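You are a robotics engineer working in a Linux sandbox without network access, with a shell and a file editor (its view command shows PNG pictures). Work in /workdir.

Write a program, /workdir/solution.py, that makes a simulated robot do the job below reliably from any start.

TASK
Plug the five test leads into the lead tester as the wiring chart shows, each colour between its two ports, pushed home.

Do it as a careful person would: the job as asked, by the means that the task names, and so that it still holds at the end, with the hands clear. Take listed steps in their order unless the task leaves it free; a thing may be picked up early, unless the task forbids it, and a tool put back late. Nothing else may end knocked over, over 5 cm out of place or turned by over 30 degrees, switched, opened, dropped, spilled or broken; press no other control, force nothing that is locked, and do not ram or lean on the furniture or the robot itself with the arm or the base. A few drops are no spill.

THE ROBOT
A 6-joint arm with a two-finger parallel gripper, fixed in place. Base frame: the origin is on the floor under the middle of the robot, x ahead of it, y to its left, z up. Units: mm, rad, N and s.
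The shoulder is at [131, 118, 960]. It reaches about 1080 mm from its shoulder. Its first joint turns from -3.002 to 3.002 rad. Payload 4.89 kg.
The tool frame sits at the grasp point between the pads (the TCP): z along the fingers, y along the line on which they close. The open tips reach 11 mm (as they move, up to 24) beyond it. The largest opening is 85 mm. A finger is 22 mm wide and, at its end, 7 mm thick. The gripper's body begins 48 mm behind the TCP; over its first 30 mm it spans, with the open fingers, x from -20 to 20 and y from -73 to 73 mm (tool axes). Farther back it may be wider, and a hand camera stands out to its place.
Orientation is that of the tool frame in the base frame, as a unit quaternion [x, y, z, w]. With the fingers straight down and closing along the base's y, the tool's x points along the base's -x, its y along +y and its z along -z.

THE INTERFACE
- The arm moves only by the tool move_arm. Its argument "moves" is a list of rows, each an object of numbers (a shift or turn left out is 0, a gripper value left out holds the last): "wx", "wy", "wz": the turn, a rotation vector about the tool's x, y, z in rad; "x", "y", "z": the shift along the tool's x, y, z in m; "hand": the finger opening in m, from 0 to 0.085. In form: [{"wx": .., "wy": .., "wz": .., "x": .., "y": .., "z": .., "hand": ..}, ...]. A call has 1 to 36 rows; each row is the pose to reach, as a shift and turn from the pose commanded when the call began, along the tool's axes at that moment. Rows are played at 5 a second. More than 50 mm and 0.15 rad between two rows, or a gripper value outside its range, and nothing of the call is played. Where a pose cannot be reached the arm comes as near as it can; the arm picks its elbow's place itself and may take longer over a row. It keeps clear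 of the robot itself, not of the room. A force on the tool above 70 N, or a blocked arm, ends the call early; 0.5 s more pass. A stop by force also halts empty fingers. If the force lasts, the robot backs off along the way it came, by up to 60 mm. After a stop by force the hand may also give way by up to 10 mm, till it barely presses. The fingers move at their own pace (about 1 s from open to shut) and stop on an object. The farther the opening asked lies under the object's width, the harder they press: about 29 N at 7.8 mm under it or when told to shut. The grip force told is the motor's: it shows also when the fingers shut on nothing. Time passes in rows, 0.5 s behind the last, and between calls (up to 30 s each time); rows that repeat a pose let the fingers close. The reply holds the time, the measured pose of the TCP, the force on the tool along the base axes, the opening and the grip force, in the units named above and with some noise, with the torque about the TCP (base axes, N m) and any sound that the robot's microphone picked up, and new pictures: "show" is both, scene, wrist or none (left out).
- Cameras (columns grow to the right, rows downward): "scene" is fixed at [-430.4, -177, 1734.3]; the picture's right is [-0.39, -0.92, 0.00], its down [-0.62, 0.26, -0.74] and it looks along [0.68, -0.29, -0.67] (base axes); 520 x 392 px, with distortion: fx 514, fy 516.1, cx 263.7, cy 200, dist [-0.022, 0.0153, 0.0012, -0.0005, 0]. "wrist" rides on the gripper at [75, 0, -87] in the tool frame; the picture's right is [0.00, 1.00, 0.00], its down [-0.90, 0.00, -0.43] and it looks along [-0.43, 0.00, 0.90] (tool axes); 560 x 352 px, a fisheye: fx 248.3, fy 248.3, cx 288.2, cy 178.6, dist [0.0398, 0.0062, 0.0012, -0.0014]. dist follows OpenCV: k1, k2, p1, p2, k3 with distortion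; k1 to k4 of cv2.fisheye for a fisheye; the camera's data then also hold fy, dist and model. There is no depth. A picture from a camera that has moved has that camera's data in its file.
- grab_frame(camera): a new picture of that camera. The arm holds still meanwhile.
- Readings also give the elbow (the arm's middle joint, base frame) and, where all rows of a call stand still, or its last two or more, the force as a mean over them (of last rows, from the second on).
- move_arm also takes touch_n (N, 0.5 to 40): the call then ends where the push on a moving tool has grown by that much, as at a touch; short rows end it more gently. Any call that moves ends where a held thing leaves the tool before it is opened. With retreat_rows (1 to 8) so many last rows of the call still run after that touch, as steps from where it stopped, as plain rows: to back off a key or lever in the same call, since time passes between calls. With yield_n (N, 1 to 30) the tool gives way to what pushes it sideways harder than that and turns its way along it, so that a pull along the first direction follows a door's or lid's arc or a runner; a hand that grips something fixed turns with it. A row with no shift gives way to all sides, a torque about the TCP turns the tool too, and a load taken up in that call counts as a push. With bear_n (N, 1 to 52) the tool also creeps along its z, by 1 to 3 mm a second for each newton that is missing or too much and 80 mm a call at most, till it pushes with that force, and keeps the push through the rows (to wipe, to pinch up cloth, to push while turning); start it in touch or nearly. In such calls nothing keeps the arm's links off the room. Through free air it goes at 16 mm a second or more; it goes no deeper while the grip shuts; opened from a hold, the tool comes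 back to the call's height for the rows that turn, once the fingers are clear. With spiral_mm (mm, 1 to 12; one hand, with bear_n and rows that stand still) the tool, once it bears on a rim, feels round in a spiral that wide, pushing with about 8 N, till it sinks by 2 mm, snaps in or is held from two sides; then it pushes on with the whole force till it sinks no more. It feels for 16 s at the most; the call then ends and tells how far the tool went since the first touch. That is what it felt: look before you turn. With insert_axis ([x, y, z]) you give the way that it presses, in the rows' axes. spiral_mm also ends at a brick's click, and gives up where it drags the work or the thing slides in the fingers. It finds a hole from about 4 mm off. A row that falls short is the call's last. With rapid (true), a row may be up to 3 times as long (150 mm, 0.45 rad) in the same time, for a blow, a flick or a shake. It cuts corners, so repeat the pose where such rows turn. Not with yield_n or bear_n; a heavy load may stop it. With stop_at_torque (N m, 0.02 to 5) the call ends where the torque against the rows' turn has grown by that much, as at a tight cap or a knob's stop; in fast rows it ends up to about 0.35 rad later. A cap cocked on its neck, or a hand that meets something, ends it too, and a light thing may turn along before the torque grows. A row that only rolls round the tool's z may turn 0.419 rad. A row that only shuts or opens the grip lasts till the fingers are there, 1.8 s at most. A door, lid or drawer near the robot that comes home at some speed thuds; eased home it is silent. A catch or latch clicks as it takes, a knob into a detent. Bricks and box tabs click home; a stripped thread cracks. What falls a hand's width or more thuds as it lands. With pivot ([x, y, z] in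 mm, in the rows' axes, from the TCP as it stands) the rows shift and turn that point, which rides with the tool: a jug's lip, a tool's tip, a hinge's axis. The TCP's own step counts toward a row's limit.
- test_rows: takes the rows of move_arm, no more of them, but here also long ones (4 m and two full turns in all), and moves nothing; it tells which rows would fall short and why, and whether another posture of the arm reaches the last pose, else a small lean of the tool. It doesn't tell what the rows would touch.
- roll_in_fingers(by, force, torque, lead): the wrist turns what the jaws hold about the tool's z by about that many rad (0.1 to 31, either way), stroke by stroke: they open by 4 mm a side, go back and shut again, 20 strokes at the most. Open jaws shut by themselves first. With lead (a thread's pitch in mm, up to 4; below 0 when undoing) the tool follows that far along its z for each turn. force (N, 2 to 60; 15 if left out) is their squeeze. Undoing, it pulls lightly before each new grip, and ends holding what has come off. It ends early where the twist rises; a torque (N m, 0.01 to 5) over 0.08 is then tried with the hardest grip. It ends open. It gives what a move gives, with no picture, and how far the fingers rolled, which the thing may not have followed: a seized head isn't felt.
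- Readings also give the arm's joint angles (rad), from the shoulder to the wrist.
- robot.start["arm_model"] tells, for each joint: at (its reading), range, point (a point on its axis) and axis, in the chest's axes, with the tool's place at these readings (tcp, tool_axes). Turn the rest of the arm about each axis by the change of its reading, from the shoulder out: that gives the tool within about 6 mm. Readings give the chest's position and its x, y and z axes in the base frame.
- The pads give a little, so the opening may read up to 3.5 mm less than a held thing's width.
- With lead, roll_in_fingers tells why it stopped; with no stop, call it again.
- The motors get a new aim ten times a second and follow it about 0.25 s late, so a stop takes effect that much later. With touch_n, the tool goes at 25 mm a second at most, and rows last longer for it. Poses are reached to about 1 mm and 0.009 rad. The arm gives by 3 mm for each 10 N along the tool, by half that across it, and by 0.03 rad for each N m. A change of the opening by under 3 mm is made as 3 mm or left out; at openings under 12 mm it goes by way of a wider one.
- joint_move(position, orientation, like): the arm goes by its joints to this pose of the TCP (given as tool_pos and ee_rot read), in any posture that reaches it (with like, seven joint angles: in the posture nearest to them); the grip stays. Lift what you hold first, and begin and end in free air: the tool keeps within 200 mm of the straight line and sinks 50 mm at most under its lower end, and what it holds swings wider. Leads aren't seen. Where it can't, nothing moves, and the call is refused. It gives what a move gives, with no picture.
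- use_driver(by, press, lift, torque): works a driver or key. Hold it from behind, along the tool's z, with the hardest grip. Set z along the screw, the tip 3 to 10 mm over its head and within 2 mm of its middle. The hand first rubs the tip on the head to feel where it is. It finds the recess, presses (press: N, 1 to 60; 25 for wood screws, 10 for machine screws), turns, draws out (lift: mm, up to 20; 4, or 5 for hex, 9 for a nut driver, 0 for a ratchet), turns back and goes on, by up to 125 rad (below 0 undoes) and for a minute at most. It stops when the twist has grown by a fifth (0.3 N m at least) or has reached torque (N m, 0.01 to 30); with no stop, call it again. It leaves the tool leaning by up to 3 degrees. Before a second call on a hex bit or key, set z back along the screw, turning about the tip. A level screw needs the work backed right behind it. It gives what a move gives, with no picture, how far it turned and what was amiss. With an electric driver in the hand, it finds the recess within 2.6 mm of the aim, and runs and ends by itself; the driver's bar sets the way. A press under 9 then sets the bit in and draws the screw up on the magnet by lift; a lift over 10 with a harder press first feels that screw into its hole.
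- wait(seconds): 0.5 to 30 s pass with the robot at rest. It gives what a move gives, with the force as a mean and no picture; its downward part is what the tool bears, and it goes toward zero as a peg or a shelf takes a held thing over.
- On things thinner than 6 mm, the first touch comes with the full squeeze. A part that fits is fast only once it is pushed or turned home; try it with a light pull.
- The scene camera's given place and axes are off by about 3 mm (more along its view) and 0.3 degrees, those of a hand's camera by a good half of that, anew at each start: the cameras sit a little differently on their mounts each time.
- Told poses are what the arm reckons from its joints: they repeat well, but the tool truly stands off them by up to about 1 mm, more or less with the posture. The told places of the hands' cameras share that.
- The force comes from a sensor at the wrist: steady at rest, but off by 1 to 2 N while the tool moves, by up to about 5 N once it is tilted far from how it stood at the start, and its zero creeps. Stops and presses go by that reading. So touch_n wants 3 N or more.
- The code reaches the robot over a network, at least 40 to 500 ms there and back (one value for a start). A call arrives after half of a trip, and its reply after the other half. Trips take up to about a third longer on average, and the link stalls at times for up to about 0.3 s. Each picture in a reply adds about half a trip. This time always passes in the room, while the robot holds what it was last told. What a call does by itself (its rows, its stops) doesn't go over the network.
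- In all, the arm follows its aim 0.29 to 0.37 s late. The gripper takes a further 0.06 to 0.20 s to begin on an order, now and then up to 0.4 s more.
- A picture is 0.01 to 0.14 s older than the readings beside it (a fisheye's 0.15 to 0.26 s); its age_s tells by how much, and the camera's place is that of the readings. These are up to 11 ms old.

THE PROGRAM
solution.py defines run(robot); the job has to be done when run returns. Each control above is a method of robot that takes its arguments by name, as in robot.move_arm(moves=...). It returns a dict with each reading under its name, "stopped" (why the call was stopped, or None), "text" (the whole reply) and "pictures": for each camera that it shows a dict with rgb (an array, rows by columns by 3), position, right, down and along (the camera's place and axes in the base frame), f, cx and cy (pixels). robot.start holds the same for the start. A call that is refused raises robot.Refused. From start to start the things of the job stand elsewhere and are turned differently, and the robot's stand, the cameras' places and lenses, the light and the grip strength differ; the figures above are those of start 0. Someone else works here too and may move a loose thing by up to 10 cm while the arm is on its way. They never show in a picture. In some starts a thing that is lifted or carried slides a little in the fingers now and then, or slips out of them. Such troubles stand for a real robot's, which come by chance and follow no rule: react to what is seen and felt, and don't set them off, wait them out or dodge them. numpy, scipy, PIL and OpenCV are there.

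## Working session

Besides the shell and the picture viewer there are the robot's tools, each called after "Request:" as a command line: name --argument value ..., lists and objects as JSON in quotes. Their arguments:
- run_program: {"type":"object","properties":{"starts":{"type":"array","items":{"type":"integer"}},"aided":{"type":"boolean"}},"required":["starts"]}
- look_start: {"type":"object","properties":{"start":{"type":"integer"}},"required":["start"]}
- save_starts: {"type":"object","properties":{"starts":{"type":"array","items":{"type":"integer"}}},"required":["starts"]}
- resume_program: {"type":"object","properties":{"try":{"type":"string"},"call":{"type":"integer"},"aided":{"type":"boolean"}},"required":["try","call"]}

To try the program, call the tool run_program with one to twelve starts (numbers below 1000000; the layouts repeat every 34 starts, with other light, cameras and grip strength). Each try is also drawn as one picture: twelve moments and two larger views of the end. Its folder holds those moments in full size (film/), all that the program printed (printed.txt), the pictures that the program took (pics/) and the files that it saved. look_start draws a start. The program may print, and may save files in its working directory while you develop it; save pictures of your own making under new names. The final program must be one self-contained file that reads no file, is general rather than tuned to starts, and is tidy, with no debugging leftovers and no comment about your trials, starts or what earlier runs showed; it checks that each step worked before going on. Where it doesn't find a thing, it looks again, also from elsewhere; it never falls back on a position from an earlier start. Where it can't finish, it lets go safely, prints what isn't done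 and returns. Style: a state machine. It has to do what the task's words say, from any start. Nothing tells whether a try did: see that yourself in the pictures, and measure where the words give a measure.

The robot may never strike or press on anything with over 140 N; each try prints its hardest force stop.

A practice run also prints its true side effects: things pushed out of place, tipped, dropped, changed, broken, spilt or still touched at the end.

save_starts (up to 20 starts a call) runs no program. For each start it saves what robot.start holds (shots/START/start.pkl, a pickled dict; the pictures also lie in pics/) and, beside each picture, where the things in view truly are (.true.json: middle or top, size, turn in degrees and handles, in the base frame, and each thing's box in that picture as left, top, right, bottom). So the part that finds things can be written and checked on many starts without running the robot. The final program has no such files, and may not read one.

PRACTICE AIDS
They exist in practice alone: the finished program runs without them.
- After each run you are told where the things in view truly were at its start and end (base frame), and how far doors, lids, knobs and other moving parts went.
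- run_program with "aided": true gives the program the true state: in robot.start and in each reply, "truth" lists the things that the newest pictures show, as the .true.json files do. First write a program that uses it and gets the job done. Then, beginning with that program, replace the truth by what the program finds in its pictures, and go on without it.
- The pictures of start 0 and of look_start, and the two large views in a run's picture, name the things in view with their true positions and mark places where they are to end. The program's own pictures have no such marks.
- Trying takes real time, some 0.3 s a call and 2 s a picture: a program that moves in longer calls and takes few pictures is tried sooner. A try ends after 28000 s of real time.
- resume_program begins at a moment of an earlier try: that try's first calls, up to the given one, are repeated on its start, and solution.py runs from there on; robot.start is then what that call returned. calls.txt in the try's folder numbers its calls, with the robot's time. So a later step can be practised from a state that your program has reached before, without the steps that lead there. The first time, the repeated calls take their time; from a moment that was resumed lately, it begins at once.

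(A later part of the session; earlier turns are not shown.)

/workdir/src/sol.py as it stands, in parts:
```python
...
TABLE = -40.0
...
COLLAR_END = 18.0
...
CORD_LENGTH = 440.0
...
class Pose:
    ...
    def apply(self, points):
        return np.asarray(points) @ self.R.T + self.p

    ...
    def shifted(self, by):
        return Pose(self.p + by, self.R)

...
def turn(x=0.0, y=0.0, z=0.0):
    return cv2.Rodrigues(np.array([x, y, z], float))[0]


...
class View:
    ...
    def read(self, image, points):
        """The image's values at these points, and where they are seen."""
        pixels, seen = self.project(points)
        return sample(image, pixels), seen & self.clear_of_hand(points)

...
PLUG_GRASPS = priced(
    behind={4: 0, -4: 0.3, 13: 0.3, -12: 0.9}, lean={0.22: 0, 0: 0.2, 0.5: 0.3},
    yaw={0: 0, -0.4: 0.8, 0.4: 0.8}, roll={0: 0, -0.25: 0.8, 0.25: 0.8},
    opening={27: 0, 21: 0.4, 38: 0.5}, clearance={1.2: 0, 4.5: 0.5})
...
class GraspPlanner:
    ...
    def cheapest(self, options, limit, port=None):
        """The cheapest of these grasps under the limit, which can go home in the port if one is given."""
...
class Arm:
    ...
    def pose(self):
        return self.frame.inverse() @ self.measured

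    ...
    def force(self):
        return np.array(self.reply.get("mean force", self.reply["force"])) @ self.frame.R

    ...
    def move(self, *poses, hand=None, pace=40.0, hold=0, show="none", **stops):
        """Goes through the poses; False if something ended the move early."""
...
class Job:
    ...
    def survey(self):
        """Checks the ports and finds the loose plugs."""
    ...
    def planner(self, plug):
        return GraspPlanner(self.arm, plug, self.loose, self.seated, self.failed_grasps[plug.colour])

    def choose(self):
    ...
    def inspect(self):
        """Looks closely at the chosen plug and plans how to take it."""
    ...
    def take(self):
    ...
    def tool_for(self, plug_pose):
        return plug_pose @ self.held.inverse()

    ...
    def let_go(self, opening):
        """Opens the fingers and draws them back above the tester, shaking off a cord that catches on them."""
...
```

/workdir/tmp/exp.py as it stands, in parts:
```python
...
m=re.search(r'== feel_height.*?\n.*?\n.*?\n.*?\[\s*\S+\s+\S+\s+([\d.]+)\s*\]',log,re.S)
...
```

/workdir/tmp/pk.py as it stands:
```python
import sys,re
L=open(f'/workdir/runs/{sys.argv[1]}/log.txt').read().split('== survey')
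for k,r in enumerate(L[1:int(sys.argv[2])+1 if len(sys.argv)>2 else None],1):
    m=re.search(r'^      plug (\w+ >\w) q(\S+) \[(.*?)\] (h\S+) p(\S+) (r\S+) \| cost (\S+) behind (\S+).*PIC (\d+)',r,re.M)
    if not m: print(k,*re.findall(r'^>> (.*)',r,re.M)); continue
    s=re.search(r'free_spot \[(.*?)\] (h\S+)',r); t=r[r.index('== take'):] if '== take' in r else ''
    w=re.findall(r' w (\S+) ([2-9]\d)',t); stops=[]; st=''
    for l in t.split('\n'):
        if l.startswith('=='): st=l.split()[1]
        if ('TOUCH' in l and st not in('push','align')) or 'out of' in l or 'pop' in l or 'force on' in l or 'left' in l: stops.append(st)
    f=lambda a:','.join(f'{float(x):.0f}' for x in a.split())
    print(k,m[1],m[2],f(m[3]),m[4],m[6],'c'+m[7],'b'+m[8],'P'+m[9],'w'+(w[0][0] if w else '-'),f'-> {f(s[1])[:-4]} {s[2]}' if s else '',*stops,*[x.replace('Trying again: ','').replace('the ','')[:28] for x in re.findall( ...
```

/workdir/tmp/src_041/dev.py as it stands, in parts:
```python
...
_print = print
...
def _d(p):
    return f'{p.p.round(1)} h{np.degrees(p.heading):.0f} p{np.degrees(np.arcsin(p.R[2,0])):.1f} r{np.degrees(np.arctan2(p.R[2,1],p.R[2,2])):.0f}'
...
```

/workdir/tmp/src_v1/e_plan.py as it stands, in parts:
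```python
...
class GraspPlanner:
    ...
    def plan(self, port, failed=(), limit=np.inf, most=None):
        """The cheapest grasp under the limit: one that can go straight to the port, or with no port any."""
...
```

Request:
run_program --starts '[1081,1082,1105,1119,1117,1088,1106,1110,1109,1114,1096,1120]'

```text
start 1081: the program ran to its end; ended at 590 s after 200 calls; force stops 0; side effects: none; picture: runs/044_start1081/film.png
truly, at the start (base frame, mm): yellow test lead middle [607.0, -494.0, 743.0]; yellow lead plug middle [587.0, -615.0, 746.0], turned 160.0 degrees; yellow lead plug middle [544.0, -599.0, 746.0], turned 160.0 degrees; blue test lead middle [731.0, -441.0, 743.0]; blue lead plug middle [681.0, -552.0, 746.0], turned 145.0 degrees; blue lead plug middle [644.0, -525.0, 746.0], turned 145.0 degrees; red test lead middle [346.0, -541.0, 743.0]; red lead plug middle [406.0, -647.0, 746.0], turned -162.0 degrees; red lead plug middle [362.0, -662.0, 746.0], turned -162.0 degrees; green test lead middle [487.0, -512.0, 743.0]; green lead plug middle [500.0, -633.0, 746.0], turned 175.0 degrees; green lead plug middle [454.0, -629.0, 746.0], turned 175.0 degrees; black test lead middle [195.0, -543.0, 743.0]; black lead plug middle [245.0, -654.0, 746.0], turned -166.0 degrees; black lead plug middle [201.0, -665.0, 746.0], turned -166.0 degrees
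truly, at the end (base frame, mm): yellow test lead middle [541.0, -579.0, 762.0]; yellow lead plug middle [683.0, -673.0, 780.0], turned -180.0 degrees; yellow lead plug middle [399.0, -673.0, 780.0], turned 180.0 degrees; blue test lead middle [475.0, -593.0, 769.0]; blue lead plug middle [639.0, -673.0, 780.0], turned -180.0 degrees; blue lead plug middle [311.0, -673.0, 780.0], turned 180.0 degrees; red test lead middle [500.0, -579.0, 761.0]; red lead plug middle [443.0, -673.0, 780.0], turned 180.0 degrees; red lead plug middle [595.0, -672.0, 780.0], turned -180.0 degrees; green test lead middle [411.0, -579.0, 763.0]; green lead plug middle [551.0, -673.0, 780.0], turned -180.0 degrees; green lead plug middle [267.0, -672.0, 780.0], turned 180.0 degrees; black test lead middle [434.0, -559.0, 758.0]; black lead plug middle [507.0, -672.0, 780.0], turned 180.0 degrees; black lead plug middle [355.0, -673.0, 780.0], turned 180.0 degrees; wiring chart middle [405.0, -902.0, 873.0], turned 179.0 degrees
blue plug was laid down to be taken afresh; All five leads are plugged in.
survey 12 search 0 take 11 align 11 push 10 park 1 press 0 pics 88 cpu 56

start 1082: the program ran to its end; ended at 602 s after 196 calls; force stops 0; side effects: none; picture: runs/044_start1082/film.png
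truly, at the start (base frame, mm): yellow test lead middle [437.0, -543.0, 743.0]; yellow lead plug middle [507.0, -643.0, 746.0], turned -156.0 degrees; yellow lead plug middle [465.0, -662.0, 746.0], turned -156.0 degrees; blue test lead middle [576.0, -456.0, 743.0]; blue lead plug middle [605.0, -574.0, 746.0], turned -177.0 degrees; blue lead plug middle [559.0, -577.0, 746.0], turned -177.0 degrees; red test lead middle [239.0, -494.0, 743.0]; red lead plug middle [291.0, -604.0, 746.0], turned -166.0 degrees; red lead plug middle [247.0, -616.0, 746.0], turned -165.0 degrees; green test lead middle [309.0, -542.0, 743.0]; green lead plug middle [362.0, -652.0, 746.0], turned -165.0 degrees; green lead plug middle [317.0, -663.0, 746.0], turned -165.0 degrees; black test lead middle [92.0, -484.0, 743.0]; black lead plug middle [171.0, -577.0, 746.0], turned -150.0 degrees; black lead plug middle [131.0, -600.0, 746.0], turned -150.0 degrees; red lock tub middle [10.0, -502.0, 751.0], turned 180.0 degrees
truly, at the end (base frame, mm): yellow test lead middle [443.0, -582.0, 758.0]; yellow lead plug middle [583.0, -673.0, 780.0], turned -180.0 degrees; yellow lead plug middle [299.0, -673.0, 780.0], turned 180.0 degrees; blue test lead middle [376.0, -601.0, 769.0]; blue lead plug middle [211.0, -673.0, 780.0], turned 180.0 degrees; blue lead plug middle [539.0, -673.0, 780.0], turned -180.0 degrees; red test lead middle [375.0, -581.0, 757.0]; red lead plug middle [495.0, -673.0, 780.0], turned -180.0 degrees; red lead plug middle [343.0, -673.0, 780.0], turned -180.0 degrees; green test lead middle [315.0, -581.0, 760.0]; green lead plug middle [451.0, -673.0, 780.0], turned -180.0 degrees; green lead plug middle [167.0, -673.0, 780.0], turned 180.0 degrees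; black test lead middle [351.0, -574.0, 759.0]; black lead plug middle [255.0, -673.0, 780.0], turned 180.0 degrees; black lead plug middle [408.0, -672.0, 779.0], turned 177.0 degrees; wiring chart middle [324.0, -918.0, 873.0], turned -178.0 degrees
green plug was laid down to be taken afresh; All five leads are plugged in.
survey 12 search 0 take 11 align 10 push 10 park 1 press 0 pics 87 cpu 57

start 1105: the program ran to its end; ended at 529 s after 181 calls; force stops 0; side effects: none; picture: runs/044_start1105/film.png
truly, at the start (base frame, mm): yellow test lead middle [559.0, -585.0, 743.0]; yellow lead plug middle [530.0, -704.0, 746.0], turned 156.0 degrees; yellow lead plug middle [489.0, -684.0, 746.0], turned 158.0 degrees; blue test lead middle [594.0, -510.0, 744.0]; blue lead plug middle [669.0, -608.0, 746.0], turned -152.0 degrees; blue lead plug middle [628.0, -626.0, 746.0], turned -154.0 degrees; red test lead middle [249.0, -589.0, 745.0]; red lead plug middle [346.0, -654.0, 746.0], turned -141.0 degrees; red lead plug middle [305.0, -705.0, 746.0], turned -149.0 degrees; green test lead middle [387.0, -557.0, 743.0]; green lead plug middle [438.0, -668.0, 746.0], turned -166.0 degrees; green lead plug middle [394.0, -679.0, 746.0], turned -166.0 degrees; black test lead middle [241.0, -572.0, 743.0]; black lead plug middle [236.0, -693.0, 747.0], turned 169.0 degrees; black lead plug middle [193.0, -683.0, 746.0], turned 173.0 degrees; housing carton middle [-5.0, -622.0, 751.0], turned -96.0 degrees
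truly, at the end (base frame, mm): yellow test lead middle [472.0, -635.0, 762.0]; yellow lead plug middle [633.0, -722.0, 780.0], turned -180.0 degrees; yellow lead plug middle [349.0, -723.0, 780.0], turned -180.0 degrees; blue test lead middle [425.0, -651.0, 773.0]; blue lead plug middle [261.0, -723.0, 780.0], turned -180.0 degrees; blue lead plug middle [589.0, -722.0, 780.0], turned -180.0 degrees; red test lead middle [455.0, -629.0, 760.0]; red lead plug middle [393.0, -723.0, 780.0], turned 180.0 degrees; red lead plug middle [545.0, -723.0, 780.0], turned -180.0 degrees; green test lead middle [377.0, -641.0, 761.0]; green lead plug middle [501.0, -723.0, 780.0], turned 180.0 degrees; green lead plug middle [217.0, -723.0, 780.0], turned 180.0 degrees; black test lead middle [387.0, -623.0, 763.0]; black lead plug middle [305.0, -723.0, 780.0], turned 180.0 degrees; black lead plug middle [457.0, -723.0, 780.0], turned -180.0 degrees; wiring chart middle [427.0, -937.0, 873.0], turned -179.0 degrees
All five leads are plugged in.
survey 11 search 0 take 10 align 10 push 10 park 0 press 0 pics 81 cpu 51

start 1119: the program ran to its end; ended at 591 s after 201 calls; force stops 0; side effects: none; picture: runs/044_start1119/film.png
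truly, at the start (base frame, mm): yellow test lead middle [537.0, -451.0, 745.0]; yellow lead plug middle [587.0, -562.0, 746.0], turned -167.0 degrees; yellow lead plug middle [543.0, -573.0, 746.0], turned -166.0 degrees; blue test lead middle [639.0, -351.0, 742.0]; blue lead plug middle [675.0, -467.0, 746.0], turned -174.0 degrees; blue lead plug middle [629.0, -472.0, 746.0], turned -174.0 degrees; red test lead middle [403.0, -385.0, 743.0]; red lead plug middle [432.0, -504.0, 746.0], turned -177.0 degrees; red lead plug middle [386.0, -506.0, 746.0], turned -177.0 degrees; green test lead middle [512.0, -487.0, 743.0]; green lead plug middle [477.0, -604.0, 746.0], turned 152.0 degrees; green lead plug middle [437.0, -582.0, 746.0], turned 152.0 degrees; black test lead middle [257.0, -470.0, 743.0]; black lead plug middle [283.0, -589.0, 746.0], turned -179.0 degrees; black lead plug middle [237.0, -590.0, 746.0], turned -179.0 degrees; red lock tub middle [110.0, -452.0, 751.0], turned 180.0 degrees
truly, at the end (base frame, mm): yellow test lead middle [540.0, -529.0, 761.0]; yellow lead plug middle [683.0, -623.0, 780.0], turned -180.0 degrees; yellow lead plug middle [399.0, -622.0, 780.0], turned 180.0 degrees; blue test lead middle [475.0, -553.0, 773.0]; blue lead plug middle [311.0, -623.0, 780.0], turned -180.0 degrees; blue lead plug middle [639.0, -623.0, 780.0], turned -180.0 degrees; red test lead middle [517.0, -509.0, 759.0]; red lead plug middle [595.0, -622.0, 780.0], turned -180.0 degrees; red lead plug middle [443.0, -623.0, 780.0], turned 180.0 degrees; green test lead middle [415.0, -529.0, 761.0]; green lead plug middle [551.0, -623.0, 780.0], turned -180.0 degrees; green lead plug middle [267.0, -623.0, 780.0], turned 180.0 degrees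; black test lead middle [429.0, -521.0, 761.0]; black lead plug middle [355.0, -623.0, 780.0], turned 180.0 degrees; black lead plug middle [507.0, -623.0, 780.0], turned -180.0 degrees; wiring chart middle [428.0, -847.0, 873.0], turned 175.0 degrees
green plug was laid down to be taken afresh; All five leads are plugged in.
survey 12 search 0 take 11 align 12 push 10 park 1 press 0 pics 89 cpu 53

start 1117: the program ran to its end; ended at 593 s after 209 calls; force stops 0; side effects: none; picture: runs/044_start1117/film.png
truly, at the start (base frame, mm): yellow test lead middle [569.0, -524.0, 743.0]; yellow lead plug middle [608.0, -640.0, 746.0], turned -172.0 degrees; yellow lead plug middle [563.0, -646.0, 746.0], turned -172.0 degrees; blue test lead middle [761.0, -481.0, 741.0]; blue lead plug middle [710.0, -592.0, 746.0], turned 144.0 degrees; blue lead plug middle [673.0, -565.0, 746.0], turned 144.0 degrees; red test lead middle [404.0, -471.0, 743.0]; red lead plug middle [395.0, -593.0, 746.0], turned 165.0 degrees; red lead plug middle [350.0, -581.0, 746.0], turned 165.0 degrees; green test lead middle [469.0, -541.0, 743.0]; green lead plug middle [468.0, -662.0, 746.0], turned 169.0 degrees; green lead plug middle [423.0, -654.0, 746.0], turned 169.0 degrees; black test lead middle [213.0, -511.0, 743.0]; black lead plug middle [263.0, -623.0, 746.0], turned -167.0 degrees; black lead plug middle [218.0, -633.0, 746.0], turned -167.0 degrees; red lock tub middle [110.0, -502.0, 751.0], turned 180.0 degrees
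truly, at the end (base frame, mm): yellow test lead middle [545.0, -580.0, 760.0]; yellow lead plug middle [683.0, -672.0, 780.0], turned -180.0 degrees; yellow lead plug middle [399.0, -673.0, 780.0], turned 180.0 degrees; blue test lead middle [475.0, -601.0, 774.0]; blue lead plug middle [311.0, -673.0, 780.0], turned 180.0 degrees; blue lead plug middle [639.0, -673.0, 780.0], turned -180.0 degrees; red test lead middle [508.0, -561.0, 761.0]; red lead plug middle [595.0, -672.0, 780.0], turned -180.0 degrees; red lead plug middle [443.0, -673.0, 780.0], turned 180.0 degrees; green test lead middle [422.0, -585.0, 760.0]; green lead plug middle [551.0, -673.0, 780.0], turned -180.0 degrees; green lead plug middle [267.0, -672.0, 780.0], turned 180.0 degrees; black test lead middle [438.0, -573.0, 763.0]; black lead plug middle [355.0, -673.0, 780.0], turned 180.0 degrees; black lead plug middle [507.0, -673.0, 780.0], turned -180.0 degrees; wiring chart middle [401.0, -906.0, 873.0], turned -177.0 degrees
green plug was laid down to be taken afresh; All five leads are plugged in.
survey 12 search 0 take 11 align 10 push 10 park 1 press 1 pics 91 cpu 56

start 1088: the program ran to its end; ended at 1846 s after 526 calls; force stops 0; side effects: none; picture: runs/044_start1088/film.png
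truly, at the start (base frame, mm): yellow test lead middle [453.0, -448.0, 743.0]; yellow lead plug middle [531.0, -541.0, 746.0], turned -151.0 degrees; yellow lead plug middle [491.0, -563.0, 746.0], turned -151.0 degrees; blue test lead middle [591.0, -413.0, 743.0]; blue lead plug middle [632.0, -527.0, 746.0], turned -171.0 degrees; blue lead plug middle [586.0, -534.0, 746.0], turned -171.0 degrees; red test lead middle [315.0, -522.0, 743.0]; red lead plug middle [363.0, -634.0, 746.0], turned -168.0 degrees; red lead plug middle [318.0, -644.0, 746.0], turned -168.0 degrees; green test lead middle [510.0, -537.0, 745.0]; green lead plug middle [541.0, -653.0, 746.0], turned -177.0 degrees; green lead plug middle [495.0, -655.0, 746.0], turned -177.0 degrees; black test lead middle [226.0, -538.0, 743.0]; black lead plug middle [259.0, -655.0, 746.0], turned -175.0 degrees; black lead plug middle [213.0, -659.0, 746.0], turned -175.0 degrees
truly, at the end (base frame, mm): yellow test lead middle [483.0, -580.0, 758.0]; yellow lead plug middle [633.0, -673.0, 780.0], turned -180.0 degrees; yellow lead plug middle [349.0, -673.0, 780.0], turned 180.0 degrees; blue test lead middle [422.0, -597.0, 771.0]; blue lead plug middle [261.0, -672.0, 780.0], turned 179.0 degrees; blue lead plug middle [589.0, -672.0, 780.0], turned -179.0 degrees; red test lead middle [440.0, -585.0, 782.0]; red lead plug middle [545.0, -673.0, 780.0], turned -180.0 degrees; red lead plug middle [393.0, -672.0, 780.0], turned 180.0 degrees; green test lead middle [369.0, -595.0, 771.0]; green lead plug middle [219.0, -672.0, 780.0], turned 174.0 degrees; green lead plug middle [501.0, -672.0, 780.0], turned -180.0 degrees; black test lead middle [379.0, -572.0, 762.0]; black lead plug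 middle [305.0, -672.0, 780.0], turned 180.0 degrees; black lead plug middle [457.0, -673.0, 780.0], turned -180.0 degrees; wiring chart middle [416.0, -913.0, 873.0], turned 180.0 degrees
g was laid down to be taken afresh; red plug was laid down to be taken afresh; red plug was laid down to be taken afresh; red plug was laid down to be taken afresh; red plug was laid down to be taken afresh; red plug was laid down to be taken afresh; red plug was laid down to be taken afresh; red plug was laid down to be taken afresh; red plug was laid down to be taken afresh; red plug was laid down to be taken afresh; red plug was laid down to be taken afresh; red plug was laid down to be taken afresh; fingers shut on something else; red plug was laid down to be taken afresh; red plug was laid down to be taken afresh; red plug was laid down to be taken afresh; All five leads are plugged in.
survey 31 search 0 take 29 align 13 push 12 park 18 press 1 pics 204 cpu 114

start 1106: the program ran to its end; ended at 3770 s after 1046 calls; force stops 0; side effects: none; picture: runs/044_start1106/film.png
truly, at the start (base frame, mm): yellow test lead middle [573.0, -475.0, 743.0]; yellow lead plug middle [577.0, -597.0, 746.0], turned 171.0 degrees; yellow lead plug middle [531.0, -590.0, 746.0], turned 171.0 degrees; blue test lead middle [702.0, -470.0, 743.0]; blue lead plug middle [706.0, -591.0, 746.0], turned 171.0 degrees; blue lead plug middle [660.0, -584.0, 746.0], turned 171.0 degrees; red test lead middle [418.0, -381.0, 743.0]; red lead plug middle [427.0, -503.0, 746.0], turned 173.0 degrees; red lead plug middle [381.0, -497.0, 746.0], turned 173.0 degrees; green test lead middle [467.0, -478.0, 743.0]; green lead plug middle [450.0, -598.0, 746.0], turned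 162.0 degrees; green lead plug middle [406.0, -584.0, 746.0], turned 162.0 degrees; black test lead middle [195.0, -479.0, 743.0]; black lead plug middle [256.0, -585.0, 746.0], turned -161.0 degrees; black lead plug middle [212.0, -600.0, 746.0], turned -161.0 degrees; red lock tub middle [110.0, -452.0, 751.0], turned 180.0 degrees
truly, at the end (base frame, mm): yellow test lead middle [536.0, -537.0, 759.0]; yellow lead plug middle [683.0, -622.0, 780.0], turned -180.0 degrees; yellow lead plug middle [399.0, -622.0, 780.0], turned 180.0 degrees; blue test lead middle [537.0, -514.0, 758.0]; blue lead plug middle [502.0, -451.0, 753.0], turned 98.0 degrees; blue lead plug middle [639.0, -622.0, 780.0], turned -180.0 degrees; red test lead middle [496.0, -527.0, 757.0]; red lead plug middle [443.0, -623.0, 780.0], turned -180.0 degrees; red lead plug middle [595.0, -622.0, 780.0], turned -180.0 degrees; green test lead middle [417.0, -531.0, 759.0]; green lead plug middle [551.0, -622.0, 780.0], turned -180.0 degrees; green lead plug middle [267.0, -622.0, 780.0], turned 180.0 degrees; black test lead middle [424.0, -521.0, 760.0]; black lead plug middle [355.0, -622.0, 780.0], turned 180.0 degrees; black lead plug middle [506.0, -622.0, 780.0], turned -178.0 degrees; wiring chart middle [505.0, -839.0, 873.0], turned 178.0 degrees
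 to be taken afresh; blue plug was laid down to be taken afresh; blue plug was laid down to be taken afresh; blue plug was laid down to be taken afresh; blue plug was laid down to be taken afresh; blue plug was laid down to be taken afresh; blue plug was laid down to be taken afresh; blue plug was laid down to be taken afresh; blue plug was laid down to be taken afresh; blue plug was laid down to be taken afresh; blue plug was laid down to be taken afresh; blue plug was laid down to be taken afresh; blue plug was laid down to be taken afresh; blue plug was laid down to be taken afresh; blue plug was laid down to be taken afresh; blue plug was laid down to be taken afresh; Not done: blue to D
survey 61 search 3 take 59 align 10 push 10 park 45 press 1 pics 443 cpu 195

start 1110: the program ran to its end; ended at 770 s after 239 calls; force stops 0; side effects: none; picture: runs/044_start1110/film.png
truly, at the start (base frame, mm): yellow test lead middle [502.0, -510.0, 744.0]; yellow lead plug middle [532.0, -636.0, 746.0], turned -172.0 degrees; yellow lead plug middle [510.0, -617.0, 746.0], turned -157.0 degrees; blue test lead middle [715.0, -602.0, 741.0]; blue lead plug middle [658.0, -710.0, 746.0], turned 141.0 degrees; blue lead plug middle [622.0, -681.0, 746.0], turned 141.0 degrees; red test lead middle [244.0, -540.0, 744.0]; red lead plug middle [330.0, -636.0, 746.0], turned -146.0 degrees; red lead plug middle [290.0, -641.0, 746.0], turned -138.0 degrees; green test lead middle [437.0, -583.0, 743.0]; green lead plug middle [425.0, -705.0, 746.0], turned 173.0 degrees; green lead plug middle [382.0, -690.0, 746.0], turned 162.0 degrees; black test lead middle [240.0, -545.0, 744.0]; black lead plug middle [227.0, -666.0, 746.0], turned 161.0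 degrees; black lead plug middle [183.0, -653.0, 746.0], turned 163.0 degrees; red lock tub middle [60.0, -552.0, 751.0], turned 180.0 degrees
truly, at the end (base frame, mm): yellow test lead middle [493.0, -648.0, 769.0]; yellow lead plug middle [349.0, -722.0, 780.0], turned 179.0 degrees; yellow lead plug middle [633.0, -722.0, 780.0], turned -180.0 degrees; blue test lead middle [426.0, -650.0, 772.0]; blue lead plug middle [261.0, -723.0, 780.0], turned 180.0 degrees; blue lead plug middle [589.0, -722.0, 780.0], turned -180.0 degrees; red test lead middle [435.0, -622.0, 760.0]; red lead plug middle [393.0, -722.0, 780.0], turned 0.0 degrees; red lead plug middle [545.0, -722.0, 780.0], turned 1.0 degrees; green test lead middle [373.0, -632.0, 761.0]; green lead plug middle [501.0, -723.0, 780.0], turned 180.0 degrees; green lead plug middle [217.0, -723.0, 780.0], turned 180.0 degrees; black test lead middle [391.0, -610.0, 759.0]; black lead plug middle [457.0, -723.0, 780.0], turned 180.0 degrees; black lead plug middle [305.0, -723.0, 780.0], turned 180.0 degrees; wiring chart middle [395.0, -960.0, 873.0], turned 179.0 degrees
red plug was laid down to be taken afresh; yellow plug was laid down to be taken afresh; yellow plug was laid down to be taken afresh; All five leads are plugged in.
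survey 14 search 0 take 13 align 12 push 10 park 3 press 0 pics 101 cpu 68

start 1109: the program ran to its end; ended at 676 s after 228 calls; force stops 0; side effects: none; picture: runs/044_start1109/film.png
truly, at the start (base frame, mm): yellow test lead middle [571.0, -382.0, 743.0]; yellow lead plug middle [652.0, -474.0, 746.0], turned -149.0 degrees; yellow lead plug middle [612.0, -497.0, 746.0], turned -149.0 degrees; blue test lead middle [693.0, -414.0, 743.0]; blue lead plug middle [737.0, -528.0, 746.0], turned -170.0 degrees; blue lead plug middle [692.0, -536.0, 746.0], turned -170.0 degrees; red test lead middle [451.0, -418.0, 745.0]; red lead plug middle [416.0, -534.0, 747.0], turned 158.0 degrees; red lead plug middle [401.0, -523.0, 746.0], turned 162.0 degrees; green test lead middle [453.0, -432.0, 744.0]; green lead plug middle [547.0, -515.0, 746.0], turned -144.0 degrees; green lead plug middle [504.0, -539.0, 746.0], turned -139.0 degrees; black test lead middle [337.0, -329.0, 743.0]; black lead plug middle [343.0, -451.0, 746.0], turned 172.0 degrees; black lead plug middle [298.0, -445.0, 746.0], turned 172.0 degrees
truly, at the end (base frame, mm): yellow test lead middle [588.0, -479.0, 760.0]; yellow lead plug middle [733.0, -573.0, 780.0], turned -180.0 degrees; yellow lead plug middle [449.0, -573.0, 780.0], turned 180.0 degrees; blue test lead middle [525.0, -503.0, 772.0]; blue lead plug middle [361.0, -573.0, 780.0], turned 180.0 degrees; blue lead plug middle [689.0, -572.0, 780.0], turned -180.0 degrees; red test lead middle [549.0, -476.0, 766.0]; red lead plug middle [645.0, -573.0, 780.0], turned -180.0 degrees; red lead plug middle [493.0, -573.0, 780.0], turned 180.0 degrees; green test lead middle [460.0,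 -483.0, 758.0]; green lead plug middle [601.0, -573.0, 780.0], turned -180.0 degrees; green lead plug middle [317.0, -573.0, 780.0], turned 180.0 degrees; black test lead middle [485.0, -461.0, 756.0]; black lead plug middle [557.0, -573.0, 780.0], turned -180.0 degrees; black lead plug middle [405.0, -573.0, 780.0], turned 180.0 degrees; wiring chart middle [484.0, -827.0, 873.0], turned 178.0 degrees
red plug was laid down to be taken afresh; red plug was laid down to be taken afresh; red plug was laid down to be taken afresh; All five leads are plugged in.
survey 14 search 0 take 13 align 10 push 10 park 3 press 0 pics 99 cpu 69

start 1114: the program ran to its end; ended at 524 s after 190 calls; force stops 0; side effects: none; picture: runs/044_start1114/film.png
truly, at the start (base frame, mm): yellow test lead middle [531.0, -530.0, 743.0]; yellow lead plug middle [544.0, -651.0, 746.0], turned 175.0 degrees; yellow lead plug middle [498.0, -649.0, 746.0], turned 175.0 degrees; blue test lead middle [526.0, -419.0, 743.0]; blue lead plug middle [615.0, -503.0, 746.0], turned -145.0 degrees; blue lead plug middle [577.0, -528.0, 746.0], turned -144.0 degrees; red test lead middle [379.0, -421.0, 743.0]; red lead plug middle [423.0, -540.0, 746.0], turned -166.0 degrees; red lead plug middle [377.0, -537.0, 746.0], turned -171.0 degrees; green test lead middle [422.0, -507.0, 743.0]; green lead plug middle [448.0, -627.0, 746.0], turned -178.0 degrees; green lead plug middle [403.0, -626.0, 746.0], turned -178.0 degrees; black test lead middle [210.0, -536.0, 743.0]; black lead plug middle [257.0, -648.0, 746.0], turned -168.0 degrees; black lead plug middle [212.0, -658.0, 746.0], turned -168.0 degrees
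truly, at the end (base frame, mm): yellow test lead middle [474.0, -585.0, 763.0]; yellow lead plug middle [633.0, -672.0, 780.0], turned -180.0 degrees; yellow lead plug middle [349.0, -673.0, 780.0], turned -180.0 degrees; blue test lead middle [425.0, -595.0, 769.0]; blue lead plug middle [589.0, -673.0, 780.0], turned -180.0 degrees; blue lead plug middle [261.0, -672.0, 780.0], turned 180.0 degrees; red test lead middle [458.0, -562.0, 755.0]; red lead plug middle [545.0, -673.0, 780.0], turned -180.0 degrees; red lead plug middle [393.0, -672.0, 780.0], turned 180.0 degrees; green test lead middle [378.0, -592.0, 762.0]; green lead plug middle [501.0, -672.0, 779.0], turned 180.0 degrees; green lead plug middle [217.0, -673.0, 780.0], turned 180.0 degrees; black test lead middle [372.0, -577.0, 759.0]; black lead plug middle [305.0, -673.0, 780.0], turned 180.0 degrees; black lead plug middle [457.0, -673.0, 780.0], turned -180.0 degrees; wiring chart middle [483.0, -905.0, 873.0], turned -177.0 degrees
All five leads are plugged in.
survey 11 search 0 take 10 align 13 push 10 park 0 press 0 pics 84 cpu 56

start 1096: the program ran to its end; ended at 608 s after 205 calls; force stops 0; side effects: none; picture: runs/044_start1096/film.png
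truly, at the start (base frame, mm): yellow test lead middle [611.0, -449.0, 743.0]; yellow lead plug middle [586.0, -569.0, 746.0], turned 157.0 degrees; yellow lead plug middle [544.0, -551.0, 746.0], turned 157.0 degrees; blue test lead middle [712.0, -506.0, 743.0]; blue lead plug middle [687.0, -625.0, 746.0], turned 157.0 degrees; blue lead plug middle [644.0, -607.0, 746.0], turned 157.0 degrees; red test lead middle [425.0, -544.0, 746.0]; red lead plug middle [399.0, -661.0, 746.0], turned 156.0 degrees; red lead plug middle [357.0, -642.0, 746.0], turned 156.0 degrees; green test lead middle [455.0, -458.0, 743.0]; green lead plug middle [475.0, -571.0, 746.0], turned -169.0 degrees; green lead plug middle [430.0, -580.0, 746.0], turned -169.0 degrees; black test lead middle [408.0, -398.0, 742.0]; black lead plug middle [422.0, -519.0, 746.0], turned 176.0 degrees; black lead plug middle [376.0, -515.0, 746.0], turned 176.0 degrees
truly, at the end (base frame, mm): yellow test lead middle [539.0, -578.0, 764.0]; yellow lead plug middle [683.0, -673.0, 780.0], turned -180.0 degrees; yellow lead plug middle [399.0, -673.0, 780.0], turned 180.0 degrees; blue test lead middle [474.0, -605.0, 769.0]; blue lead plug middle [311.0, -673.0, 780.0], turned 180.0 degrees; blue lead plug middle [639.0, -673.0, 780.0], turned -180.0 degrees; red test lead middle [536.0, -570.0, 758.0]; red lead plug middle [595.0, -673.0, 780.0], turned -180.0 degrees; red lead plug middle [443.0, -673.0, 780.0], turned -180.0 degrees; green test lead middle [414.0, -581.0, 761.0]; green lead plug middle [551.0, -673.0, 780.0], turned -180.0 degrees; green lead plug middle [267.0, -673.0, 780.0], turned 180.0 degrees; black test lead middle [424.0, -560.0, 758.0]; black lead plug middle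 [507.0, -673.0, 780.0], turned -180.0 degrees; black lead plug middle [355.0, -673.0, 780.0], turned -180.0 degrees; wiring chart middle [506.0, -913.0, 873.0], turned -177.0 degrees
blue plug was laid down to be taken afresh; All five leads are plugged in.
survey 12 search 0 take 11 align 12 push 10 park 1 press 0 pics 89 cpu 54

start 1120: the program ran to its end; ended at 906 s after 286 calls; force stops 0; side effects: none; picture: runs/044_start1120/film.png
truly, at the start (base frame, mm): yellow test lead middle [554.0, -530.0, 743.0]; yellow lead plug middle [575.0, -651.0, 746.0], turned 179.0 degrees; yellow lead plug middle [529.0, -650.0, 746.0], turned 179.0 degrees; blue test lead middle [733.0, -579.0, 743.0]; blue lead plug middle [683.0, -690.0, 746.0], turned 145.0 degrees; blue lead plug middle [645.0, -663.0, 746.0], turned 145.0 degrees; red test lead middle [414.0, -542.0, 743.0]; red lead plug middle [404.0, -664.0, 746.0], turned 164.0 degrees; red lead plug middle [359.0, -651.0, 746.0], turned 164.0 degrees; green test lead middle [490.0, -611.0, 744.0]; green lead plug middle [558.0, -713.0, 746.0], turned 173.0 degrees; green lead plug middle [512.0, -707.0, 746.0], turned 173.0 degrees; black test lead middle [264.0, -476.0, 743.0]; black lead plug middle [326.0, -581.0, 746.0], turned -160.0 degrees; black lead plug middle [283.0, -596.0, 746.0], turned -160.0 degrees
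truly, at the end (base frame, mm): yellow test lead middle [536.0, -630.0, 760.0]; yellow lead plug middle [683.0, -723.0, 780.0], turned -180.0 degrees; yellow lead plug middle [399.0, -723.0, 780.0], turned 180.0 degrees; blue test lead middle [476.0, -649.0, 763.0]; blue lead plug middle [312.0, -722.0, 780.0], turned 178.0 degrees; blue lead plug middle [639.0, -723.0, 780.0], turned 0.0 degrees; red test lead middle [491.0, -652.0, 760.0]; red lead plug middle [443.0, -722.0, 780.0], turned 180.0 degrees; red lead plug middle [595.0, -722.0, 780.0], turned 180.0 degrees; green test lead middle [407.0, -650.0, 764.0]; green lead plug middle [551.0, -722.0, 780.0], turned -180.0 degrees; green lead plug middle [267.0, -722.0, 780.0], turned 180.0 degrees; black test lead middle [431.0, -609.0, 760.0]; black lead plug middle [507.0, -722.0, 780.0], turned -180.0 degrees; black lead plug middle [355.0, -723.0, 780.0], turned 180.0 degrees; wiring chart middle [439.0, -969.0, 873.0], turned -179.0 degrees
fingers shut on something else; green plug was laid down to be taken afresh; Port 2 has lost its plug.; blue plug was laid down to be taken afresh; All five leads are plugged in.
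survey 15 search 0 take 14 align 13 push 12 park 2 press 1 pics 124 cpu 71
```

```bash
cd /workdir/tmp; python3 pk.py 044_start1106 | cut -c1-130; python3 pk.py 044_start1088 | cut -c1-130;  grep ports ../runs/044_start1088/log.txt | tail -2
```

```text
1 black >C 0.81 47,219,-34 h19 r-1 c0.0 b7.5 P10 w15.1  The black plug is in port C.
2 green >E 0.81 48,68,-34 h-18 r-3 c0.0 b7.5 P17 w15.1  The green plug is in port E.
3 blue >2 0.78 47,-185,-34 h-9 r1 c0.0 b7.5 P24 w14.8  The blue plug is in port 2.
4 blue >D 0.82 40,-231,-33 h-8 r0 c0.0 b7.5 P31 w14.8  The blue plug is in port D.
5 yellow >1 0.77 35,-102,-34 h-9 r-1 c0.0 b7.5 P38 w15.1 -> 85,-197 h24 carry
6 yellow >1 0.78 88,-199,-32 h58 r6 c1.5 b5.5 P47 w15.1  Port D has lost its plug. The yellow plug is in port 1
7 red >3 0.80 135,94,-34 h-6 r-1 c0.0 b7.5 P54 w14.8  The red plug is in port 3.
8 blue >D 0.77 85,138,-24 h-104 r-63 c1.4 b4 P61 w12.0 -> 141,171 h-74
9 blue >D 0.72 150,166,-30 h-69 r90 c0.0 b4 P67 w12.0 -> 245,107 h-74
10 blue >D 0.77 238,108,-29 h-102 r52 c0.6 b7.5 P74 w2.9  fingers shut on something el
11 red >A 0.82 17,38,-34 h-54 r0 c4.2 b178 P80 w3.6 -> 61,19 h-24
12 red >A 0.75 34,-37,-31 h0 r-82 c3.8 b4 P86 w12.8 -> 141,75 h-74
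13 red >A 0.78 142,102,-28 h-49 r-34 c0.6 b7.5 P92 w15.1  The red plug is in port A.
14 yellow >B 0.75 28,-60,-33 h-14 r3 c1.1 b5.5 P99 w15.1  The yellow plug is in port B
15 black >5 0.75 30,265,-34 h-28 r2 c1.3 b7.5 P106 w15.1  The black plug is in port 5.
16 green >4 0.84 35,-57,-34 h27 r-1 c1.8 b10.5 P113 w15.1  The green plug is in port 4.
17 blue >D 0.73 249,106,-30 h-94 r49 c1.2 b7.5 P120 w4.3  fingers shut on something el
18 blue >D 0.80 254,105,-30 h-99 r47 c3.0 b7.5 P126 w16.8 -> 221,163 h-74 park
19 blue >D 0.83 218,161,-30 h-80 r59 c0.0 b4 P132 w12.0 -> 189,123 h-74
20 blue >D 0.73 227,135,-31 h-87 r71 c0.4 b4 P138 w12.0 -> 181,123 h-74
21 blue >D 0.73 177,134,-30 h-91 r50 c0.4 b7.5 P145 w3.1  fingers shut on something el
22 blue >D 0.71 181,134,-30 h-91 r51 c2.8 b7.5 P151 w4.0  fingers shut on something el
23 blue >D 0.75 186,135,-30 h-92 r53 c0.4 b4 P157 w12.0 -> 101,211 h-74 park park park park park park
24 blue >D 0.68 106,194,-30 h-39 r61 c0.0 b4 P163 w12.0 -> 165,195 h-74
25 blue >D 0.76 149,183,-30 h-60 r62 c0.5 b4 P170 w12.0 -> 253,59 h-74
26 blue >D 0.76 303,58,-30 h-125 r78 c0.0 b4 P179 w12.0 -> 253,51 h-74
27 blue >D 0.74 268,60,-31 h-117 r72 c0.1 b4 P186 w12.0 -> 221,67 h-74
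28 blue >D 0.70 242,81,-30 h-108 r69 c0.4 b4 P193 w12.0 -> 253,11 h-74
29 blue >D 0.71 276,18,-30 h-134 r70 c0.0 b4 P200 w12.4 -> 221,19 h-74
30 blue >D 0.70 254,17,-30 h-148 r67 c0.2 b4 P206 w12.0 -> 253,-37 h-74
31 blue >D 0.74 274,-16,-30 h-143 r65 c0.1 b4 P212 w12.0 -> 253,-61 h-74
32 blue >D 0.69 264,-50,-30 h-163 r67 c0.0 b4 P219 w12.0 -> 253,-101 h-74
33 blue >D 0.78 267,-90,-30 h-151 r63 c0.0 b4 P225 w12.4 -> 253,-149 h-48
34 blue >D 0.81 265,-152,-31 h-136 r82 c0.0 b4 P231 w12.0 -> 253,-205 h74
35 blue >D 0.74 243,-208,-30 h156 r72 c0.0 b4 P238 w12.0 -> 213,-29 h-74
36 blue >D 0.77 263,-26,-30 h-133 r64 c0.8 b4 P244 w12.0 -> 213,11 h-74
37 blue >D 0.75 246,22,-30 h-108 r67 c0.0 b4 P251 w12.0 -> 213,91 h-74
38 blue >D 0.66 241,110,-30 h-70 r79 c1.4 b4 P257 w12.0 -> 197,179 h-74 park
39 blue >D 0.71 208,154,-32 h-7 r-88 c0.2 b4 P263 w12.0 -> 101,211 h-74
40 blue >D 0.72 105,193,-32 h10 r-87 c0.4 b4 P272 w12.4 -> 85,219 h-74
41 blue >D 0.74 91,198,-32 h10 r-90 c0.6 b-4 P278 w12.0 -> 173,195 h-74
42 blue >D 0.72 158,186,-31 h-49 r79 c1.0 b13 P285 w12.0 -> 165,115 h-74
43 blue >D 0.64 170,121,-30 h-90 r67 c0.7 b13 P295 w12.0 -> 213,75 h-74
44 blue >D 0.71 214,83,-30 h-109 r73 c0.3 b4 P305 w12.0 -> 189,-13 h-74 park park park park
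45 blue >D 0.77 308,44,-31 h-103 r81 c0.4 b4 P317 w12.0 -> 253,147 h-74
46 blue >D 0.76 255,142,-31 h-62 r83 c0.2 b4 P326 w12.0 -> 189,187 h-74
47 blue >D 0.74 172,180,-31 h-53 r70 c1.3 b4 P333 w12.0 -> 205,-29 h-74
48 blue >D 0.76 328,38,-31 h-105 r79 c0.4 b4 P345 w12.0 -> 197,-13 h-74
49 blue >D 0.76 282,5,-30 h-114 r70 c0.1 b4 P352 w12.0 -> 197,-13 h-74
50 blue >D 0.63 259,12,-32 h-72 r89 c0.5 b4 P361 w12.0 -> 205,-45 h-74
51 blue >D 0.78 249,-51,-32 h-91 r86 c0.0 b4 P370 w12.0 -> 197,-45 h-74
52 blue >D 0.80 238,-44,-32 h-96 r87 c0.7 b4 P380 w12.0 -> 197,-45 h-74
53 blue >D 0.81 238,-40,-32 h-94 r85 c1.2 b-4 P390 w12.4 -> 205,-101 h-74
54 blue >D 0.82 252,-54,-32 h-47 r-88 c0.8 b13 P399 w12.0 -> 213,-109 h-74
55 blue >D 0.78 229,-83,-32 h-37 r-88 c0.2 b4 P408 w12.0 -> 213,-133 h-70
56 blue >D 0.71 218,-94,-29 h-5 r86 c0.9 b4 P418 w12.0 -> 213,-149 h-50
57
58 blue >D 0.72 202,-136,-31 h-35 r88 c0.3 b4 P430 w12.0 -> 197,-189 h69
59 blue >D 0.70 198,-129,-28 h-12 r-89 c1.0 b-12 P437 w12.0 -> 205,11 h-74
60 blue >D 0.73 203,12,-32 h20 r87 c0.0 b4 P443 w12.0 -> 181,-13 h-74 park park park park
61 Not done: blue to D
1 green >4 0.78 26,-70,-34 h2 r-3 c0.0 b7.5 P10 w15.2  The green plug is in port 4.
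2 red >A 0.81 38,107,-34 h12 r-2 c0.0 b7.5 P17 w14.8  The red plug is in port A.
3 black >C 0.73 28,165,-34 h4 r-3 c0.0 b7.5 P24 w15.2  The black plug is in port C.
4 yellow >1 0.82 141,-107,-33 h29 r-0 c0.0 b7.5 P31 w14.8  The yellow plug is in port 1
5 black >5 0.70 24,212,-34 h4 r-1 c0.0 b7.5 P38 w15.2  The black plug is in port 5.
6 green >E 0.81 22,-114,-34 h-43 r2 c2.8 b10.5 P45 w15.2  The green plug is in port E.
7 blue >2 0.75 147,-162,-34 h9 r0 c0.0 b7.5 P52 w14.8  The blue plug is in port 2.
8 blue >D 0.76 136,-252,-34 h61 r1 c0.0 b7.5 P59 w14.8  The blue plug is in port D.
9 red >3 0.83 31,64,-34 h-33 r2 c3.8 b10.5 P66 w0.0 -> 133,115 h-74
10 red >3 0.76 121,106,-26 h-21 r-72 c0.0 b4 P74 w12.0 -> 253,235 h-74
11 red >3 0.78 234,168,-30 h-104 r89 c0.0 b4 P80 w12.4 -> 253,235 h-74 park
12 red >3 0.76 214,211,-31 h-105 r88 c0.0 b4 P86 w12.0 -> 253,235 h-74
13 yellow >B 0.65 21,37,-34 h5 r-2 c3.4 b10.5 P92 w0.0  The yellow plug is in port B
14
15 red >3 0.80 252,147,-31 h-101 r89 c0.1 b4 P105 w12.0 -> 253,235 h-74
16 red >3 0.78 252,173,-33 h-93 r89 c0.6 b4 P111 w12.0 -> 253,235 h-74 park
17 red >3 0.72 228,208,-30 h-101 r87 c0.7 b4 P117 w12.4 -> 253,235 h-74
18 red >3 0.73 253,160,-32 h-100 r89 c1.8 b13 P123 w12.0 -> 253,83 h-74
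19 red >3 0.62 252,87,-31 h-131 r67 c0.0 b4 P129 w12.4 -> 253,-205 h74 park park park park
20 red >3 0.79 230,-192,-33 h78 r-88 c0.0 b4 P135 w12.0 -> 253,-141 h74
21 red >3 0.74 242,-140,-30 h72 r-66 c0.0 b4 P141 w12.0 -> 253,-205 h74
22 red >3 0.77 234,-196,-33 h86 r-89 c1.0 b-4 P147 w12.0 -> 173,-205 h74
23 red >3 0.77 160,-193,-32 h51 r-81 c0.0 b4 P153 w12.0 -> 109,-205 h74
24 red >3 0.77 120,-204,-32 h39 r-90 c0.0 b4 P159 w12.0 -> 181,-141 h74
25 red >3 0.72 170,-133,-28 h32 r-69 c0.0 b4 P165 w12.4 -> 253,-85 h74
26 red >3 0.74 243,-88,-29 h62 r-54 c2.8 b7.5 P171 w2.0  fingers shut on something el
27 red >3 0.76 245,-89,-29 h64 r-53 c0.4 b4 P177 w12.8 -> 253,-37 h74
28 red >3 0.77 247,-36,-31 h70 r-36 c0.0 b7.5 P183 w16.0 -> 253,19 h51 park
29 red >3 0.79 272,11,-29 h95 r-29 c0.0 b7.5 P189 w16.4 -> 197,-29 h73 park
30 red >3 0.78 198,-34,-30 h57 r-18 c0.0 b7.5 P195 w15.2  The red plug is in port 3.
31 All five leads are plugged in.
      ports 1:-0.1/0.77 2:0.2/0.79 3:0.4/0.77 4:0.2/0.74 5:0.0/0.68 A:0.7/0.77 B:0.5/0.75 C:0.1/0.71 D:0.2/0.76 E:0.3/0.57
      ports 1:0.1/0.75 2:0.2/0.79 3:-0.0/0.76 4:-0.2/0.77 5:-0.3/0.73 A:-0.0/0.82 B:-0.1/0.80 C:-0.1/0.77 D:0.0/0.81 E:0.3/0.57
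```

```bash
cd /workdir/tmp; cat m2.py; python3 m2.py 044_start1106 3 116 119 149 184 223 270
```

```text
import sys,cv2,numpy as np,glob,os
run=sys.argv[1]; ids=[int(a) for a in sys.argv[3:]]; cols=int(sys.argv[2])
fs=sorted(glob.glob(f'/workdir/runs/{run}/pics/*.png'),key=lambda f:int(os.path.basename(f).split('_')[0]))[1:]
ims=[]
for i in ids:
    im=cv2.imread(fs[i]); im=cv2.resize(im,(560,352))[:270,30:-30].copy(); cv2.putText(im,str(i),(5,20),0,0.7,(0,0,255),2); ims.append(im)
while len(ims)%cols: ims.append(np.zeros_like(ims[0]))
cv2.imwrite('/workdir/tmp/m.png',np.vstack([np.hstack(ims[k:k+cols]) for k in range(0,len(ims),cols)]))
```

View /workdir/tmp/m.png

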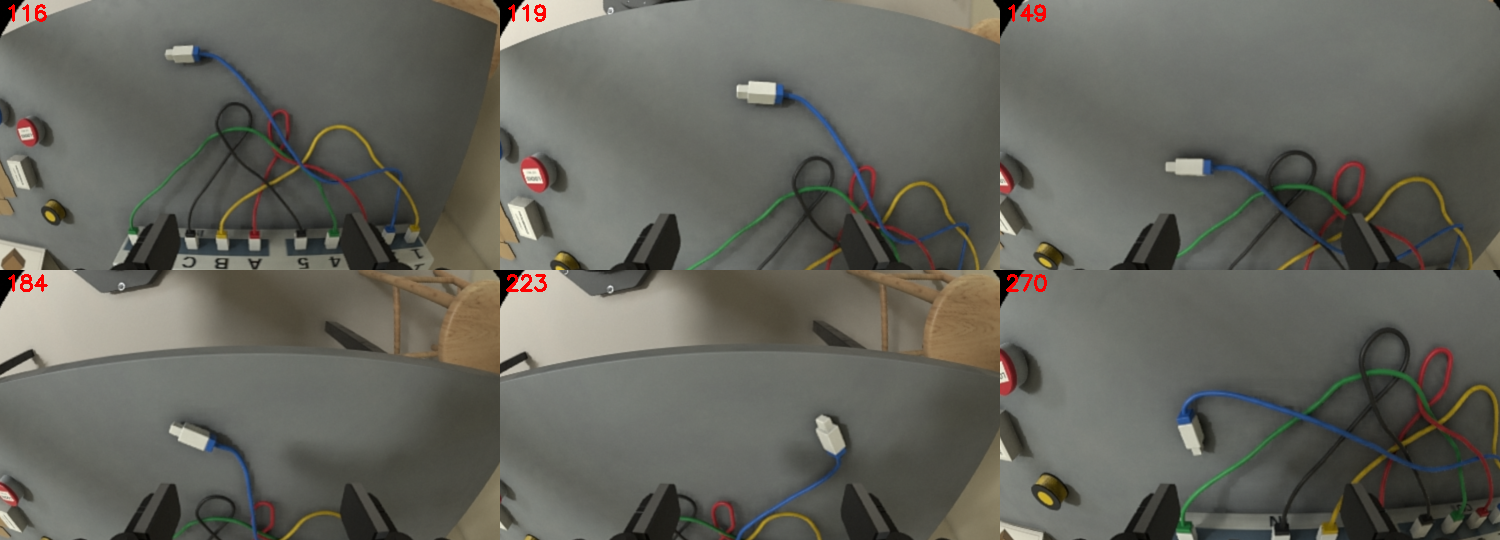

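```bash
cd /workdir/tmp; grep -n "== survey" ../runs/044_start1106/log.txt | sed -n '8,10p;17,21p;30,31p;40p' | tr '\n' ' '; echo; grep -n "== survey" ../runs/044_start1088/log.txt | sed -n '9,16p' | tr '\n' ' '
cat > body_b.py <<'EOF'
PLAN = eval(open('/workdir/tmp/plan.txt').read()) if False else __PLAN__
def get(narrow=True):
    for _ in range(3):
        job.survey(); job.choose()
        if job.inspect() != job.take: continue
        p = job.plug
        _print(f'  plug {p.colour} {_d(p.pose)} q{p.quality:.2f} PIC{spy.k}')
        if narrow is None: return
        if narrow and not p.on_edge: return False
        if narrow: job.grasp = job.planner(p).cheapest(PLUG_GRASPS, 25)
        st = job.take()
        job.failed_grasps[p.colour].clear()
        if st != job.survey: return True
def taut(rise, tension, head, length=CORD_LENGTH + 25):
    mate = next(m for m in job.seated if m.colour == job.plug.colour)
    anchor = mate.pose.apply([COLLAR_END, 0, 0])
    axes = turn(z=head * np.sign(anchor[1]))
    slack, tight = (job.tool_for(Pose(anchor + l * axes @ [-np.cos(rise), 0, np.sin(rise)], axes)) for l in (300, length))
    up = arm.pose.shifted([0, 0, 50])
    ok = arm.move(up, slack, touch_n=4, pace=15)
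    if ok: arm.move(tight, touch_n=tension, pace=3)
    _print(f'   w{arm.width} rise {rise} ok {ok} L', np.linalg.norm((arm.pose @ job.held).apply([18, 0, 0]) - anchor).round(), 'F', arm.force.round(1), f'toolh {np.degrees(slack.heading):.0f}')
    arm.move(arm.pose.shifted(axes @ [15, 0, -15]), pace=10)
    spot = Pose(np.r_[(anchor + 340 * axes @ [-1, 0, 0])[:2], TABLE + 8], axes)
    tool = job.tool_for(spot)
    if arm.move(tool.shifted([0, 0, 30]), touch_n=6, pace=15): arm.move(tool, touch_n=5, pace=4)
    job.let_go(27)
for rise, tension, head, length in PLAN:
    r = get(narrow=True)
    if r is False:
        _print('  flat -> making it on edge again'); job.take(); taut(0.9, 3, head); r = get(narrow=True)
    if not r: _print('no grip'); break
    taut(rise, tension, head, length)
get(None)
EOF
mk() { sed "s/__PLAN__/$1/" body_b.py > body_x.py; python3 exp.py $2 body_x.py; }; mk "[(1.2,3,2.15,330),(0.05,3,2.15,465),(0.5,3,2.15,465),(0.9,3,2.15,465),(0.9,3,2.15,465)]" 044_start1106
```

```text
278:== survey (call 126) 307:== survey (call 142) 336:== survey (call 158) 556:== survey (call 270) 575:== survey (call 281) 600:== survey (call 297) 625:== survey (call 313) 650:== survey (call 329) 877:== survey (call 480) 902:== survey (call 496) 1128:== survey (call 646) 
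306:== survey (call 138) 351:== survey (call 164) 377:== survey (call 180) 403:== survey (call 196) 429:== survey (call 218) 463:== survey (call 236) 478:== survey (call 248) 503:== survey (call 264) 2.5
```

Request:
resume_program --try "044_start1106" --call 297

```text
start 1106: the program ran to its end; ended at 1193 s after 77 calls; force stops 0; side effects: none; picture: runs/045_start1106/film.png
truly, at the start (base frame, mm): yellow test lead middle [573.0, -475.0, 743.0]; yellow lead plug middle [577.0, -597.0, 746.0], turned 171.0 degrees; yellow lead plug middle [531.0, -590.0, 746.0], turned 171.0 degrees; blue test lead middle [702.0, -470.0, 743.0]; blue lead plug middle [706.0, -591.0, 746.0], turned 171.0 degrees; blue lead plug middle [660.0, -584.0, 746.0], turned 171.0 degrees; red test lead middle [418.0, -381.0, 743.0]; red lead plug middle [427.0, -503.0, 746.0], turned 173.0 degrees; red lead plug middle [381.0, -497.0, 746.0], turned 173.0 degrees; green test lead middle [467.0, -478.0, 743.0]; green lead plug middle [450.0, -598.0, 746.0], turned 162.0 degrees; green lead plug middle [406.0, -584.0, 746.0], turned 162.0 degrees; black test lead middle [195.0, -479.0, 743.0]; black lead plug middle [256.0, -585.0, 746.0], turned -161.0 degrees; black lead plug middle [212.0, -600.0, 746.0], turned -161.0 degrees; red lock tub middle [110.0, -452.0, 751.0], turned 180.0 degrees
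truly, at the end (base frame, mm): yellow test lead middle [539.0, -542.0, 766.0]; yellow lead plug middle [683.0, -623.0, 780.0], turned -180.0 degrees; yellow lead plug middle [399.0, -623.0, 780.0], turned 180.0 degrees; blue test lead middle [496.0, -535.0, 770.0]; blue lead plug middle [352.0, -414.0, 749.0], turned 61.0 degrees; blue lead plug middle [638.0, -622.0, 781.0], turned -176.0 degrees; red test lead middle [514.0, -535.0, 767.0]; red lead plug middle [443.0, -623.0, 780.0], turned -180.0 degrees; red lead plug middle [595.0, -622.0, 781.0], turned 180.0 degrees; green test lead middle [417.0, -530.0, 761.0]; green lead plug middle [551.0, -622.0, 780.0], turned 180.0 degrees; green lead plug middle [267.0, -622.0, 780.0], turned 180.0 degrees; black test lead middle [423.0, -521.0, 759.0]; black lead plug middle [355.0, -622.0, 780.0], turned 180.0 degrees; black lead plug middle [506.0, -622.0, 780.0], turned -177.0 degrees; red lock tub middle [110.0, -452.0, 751.0], turned 180.0 degrees
  plug blue [217.7 160.7 -29.8] h-81 p-0.4 r59 q0.79 PIC33
   w12.0 rise 1.2 ok True L 324.0 F [-1.  -0.7 -1.2] toolh -123
  plug blue [221.9 115.9 -29.4] h-102 p3.2 r32 q0.80 PIC39
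  flat -> making it on edge again
   w15.6 rise 0.9 ok True L 412.0 F [-1.4 -2.2 -2.9] toolh -123
  plug blue [218.5 122.5 -31. ] h-119 p16.3 r-0 q0.82 PIC45
no grip
  plug blue [218.2 122.2 -31.4] h-119 p16.9 r-1 q0.76 PIC51
```

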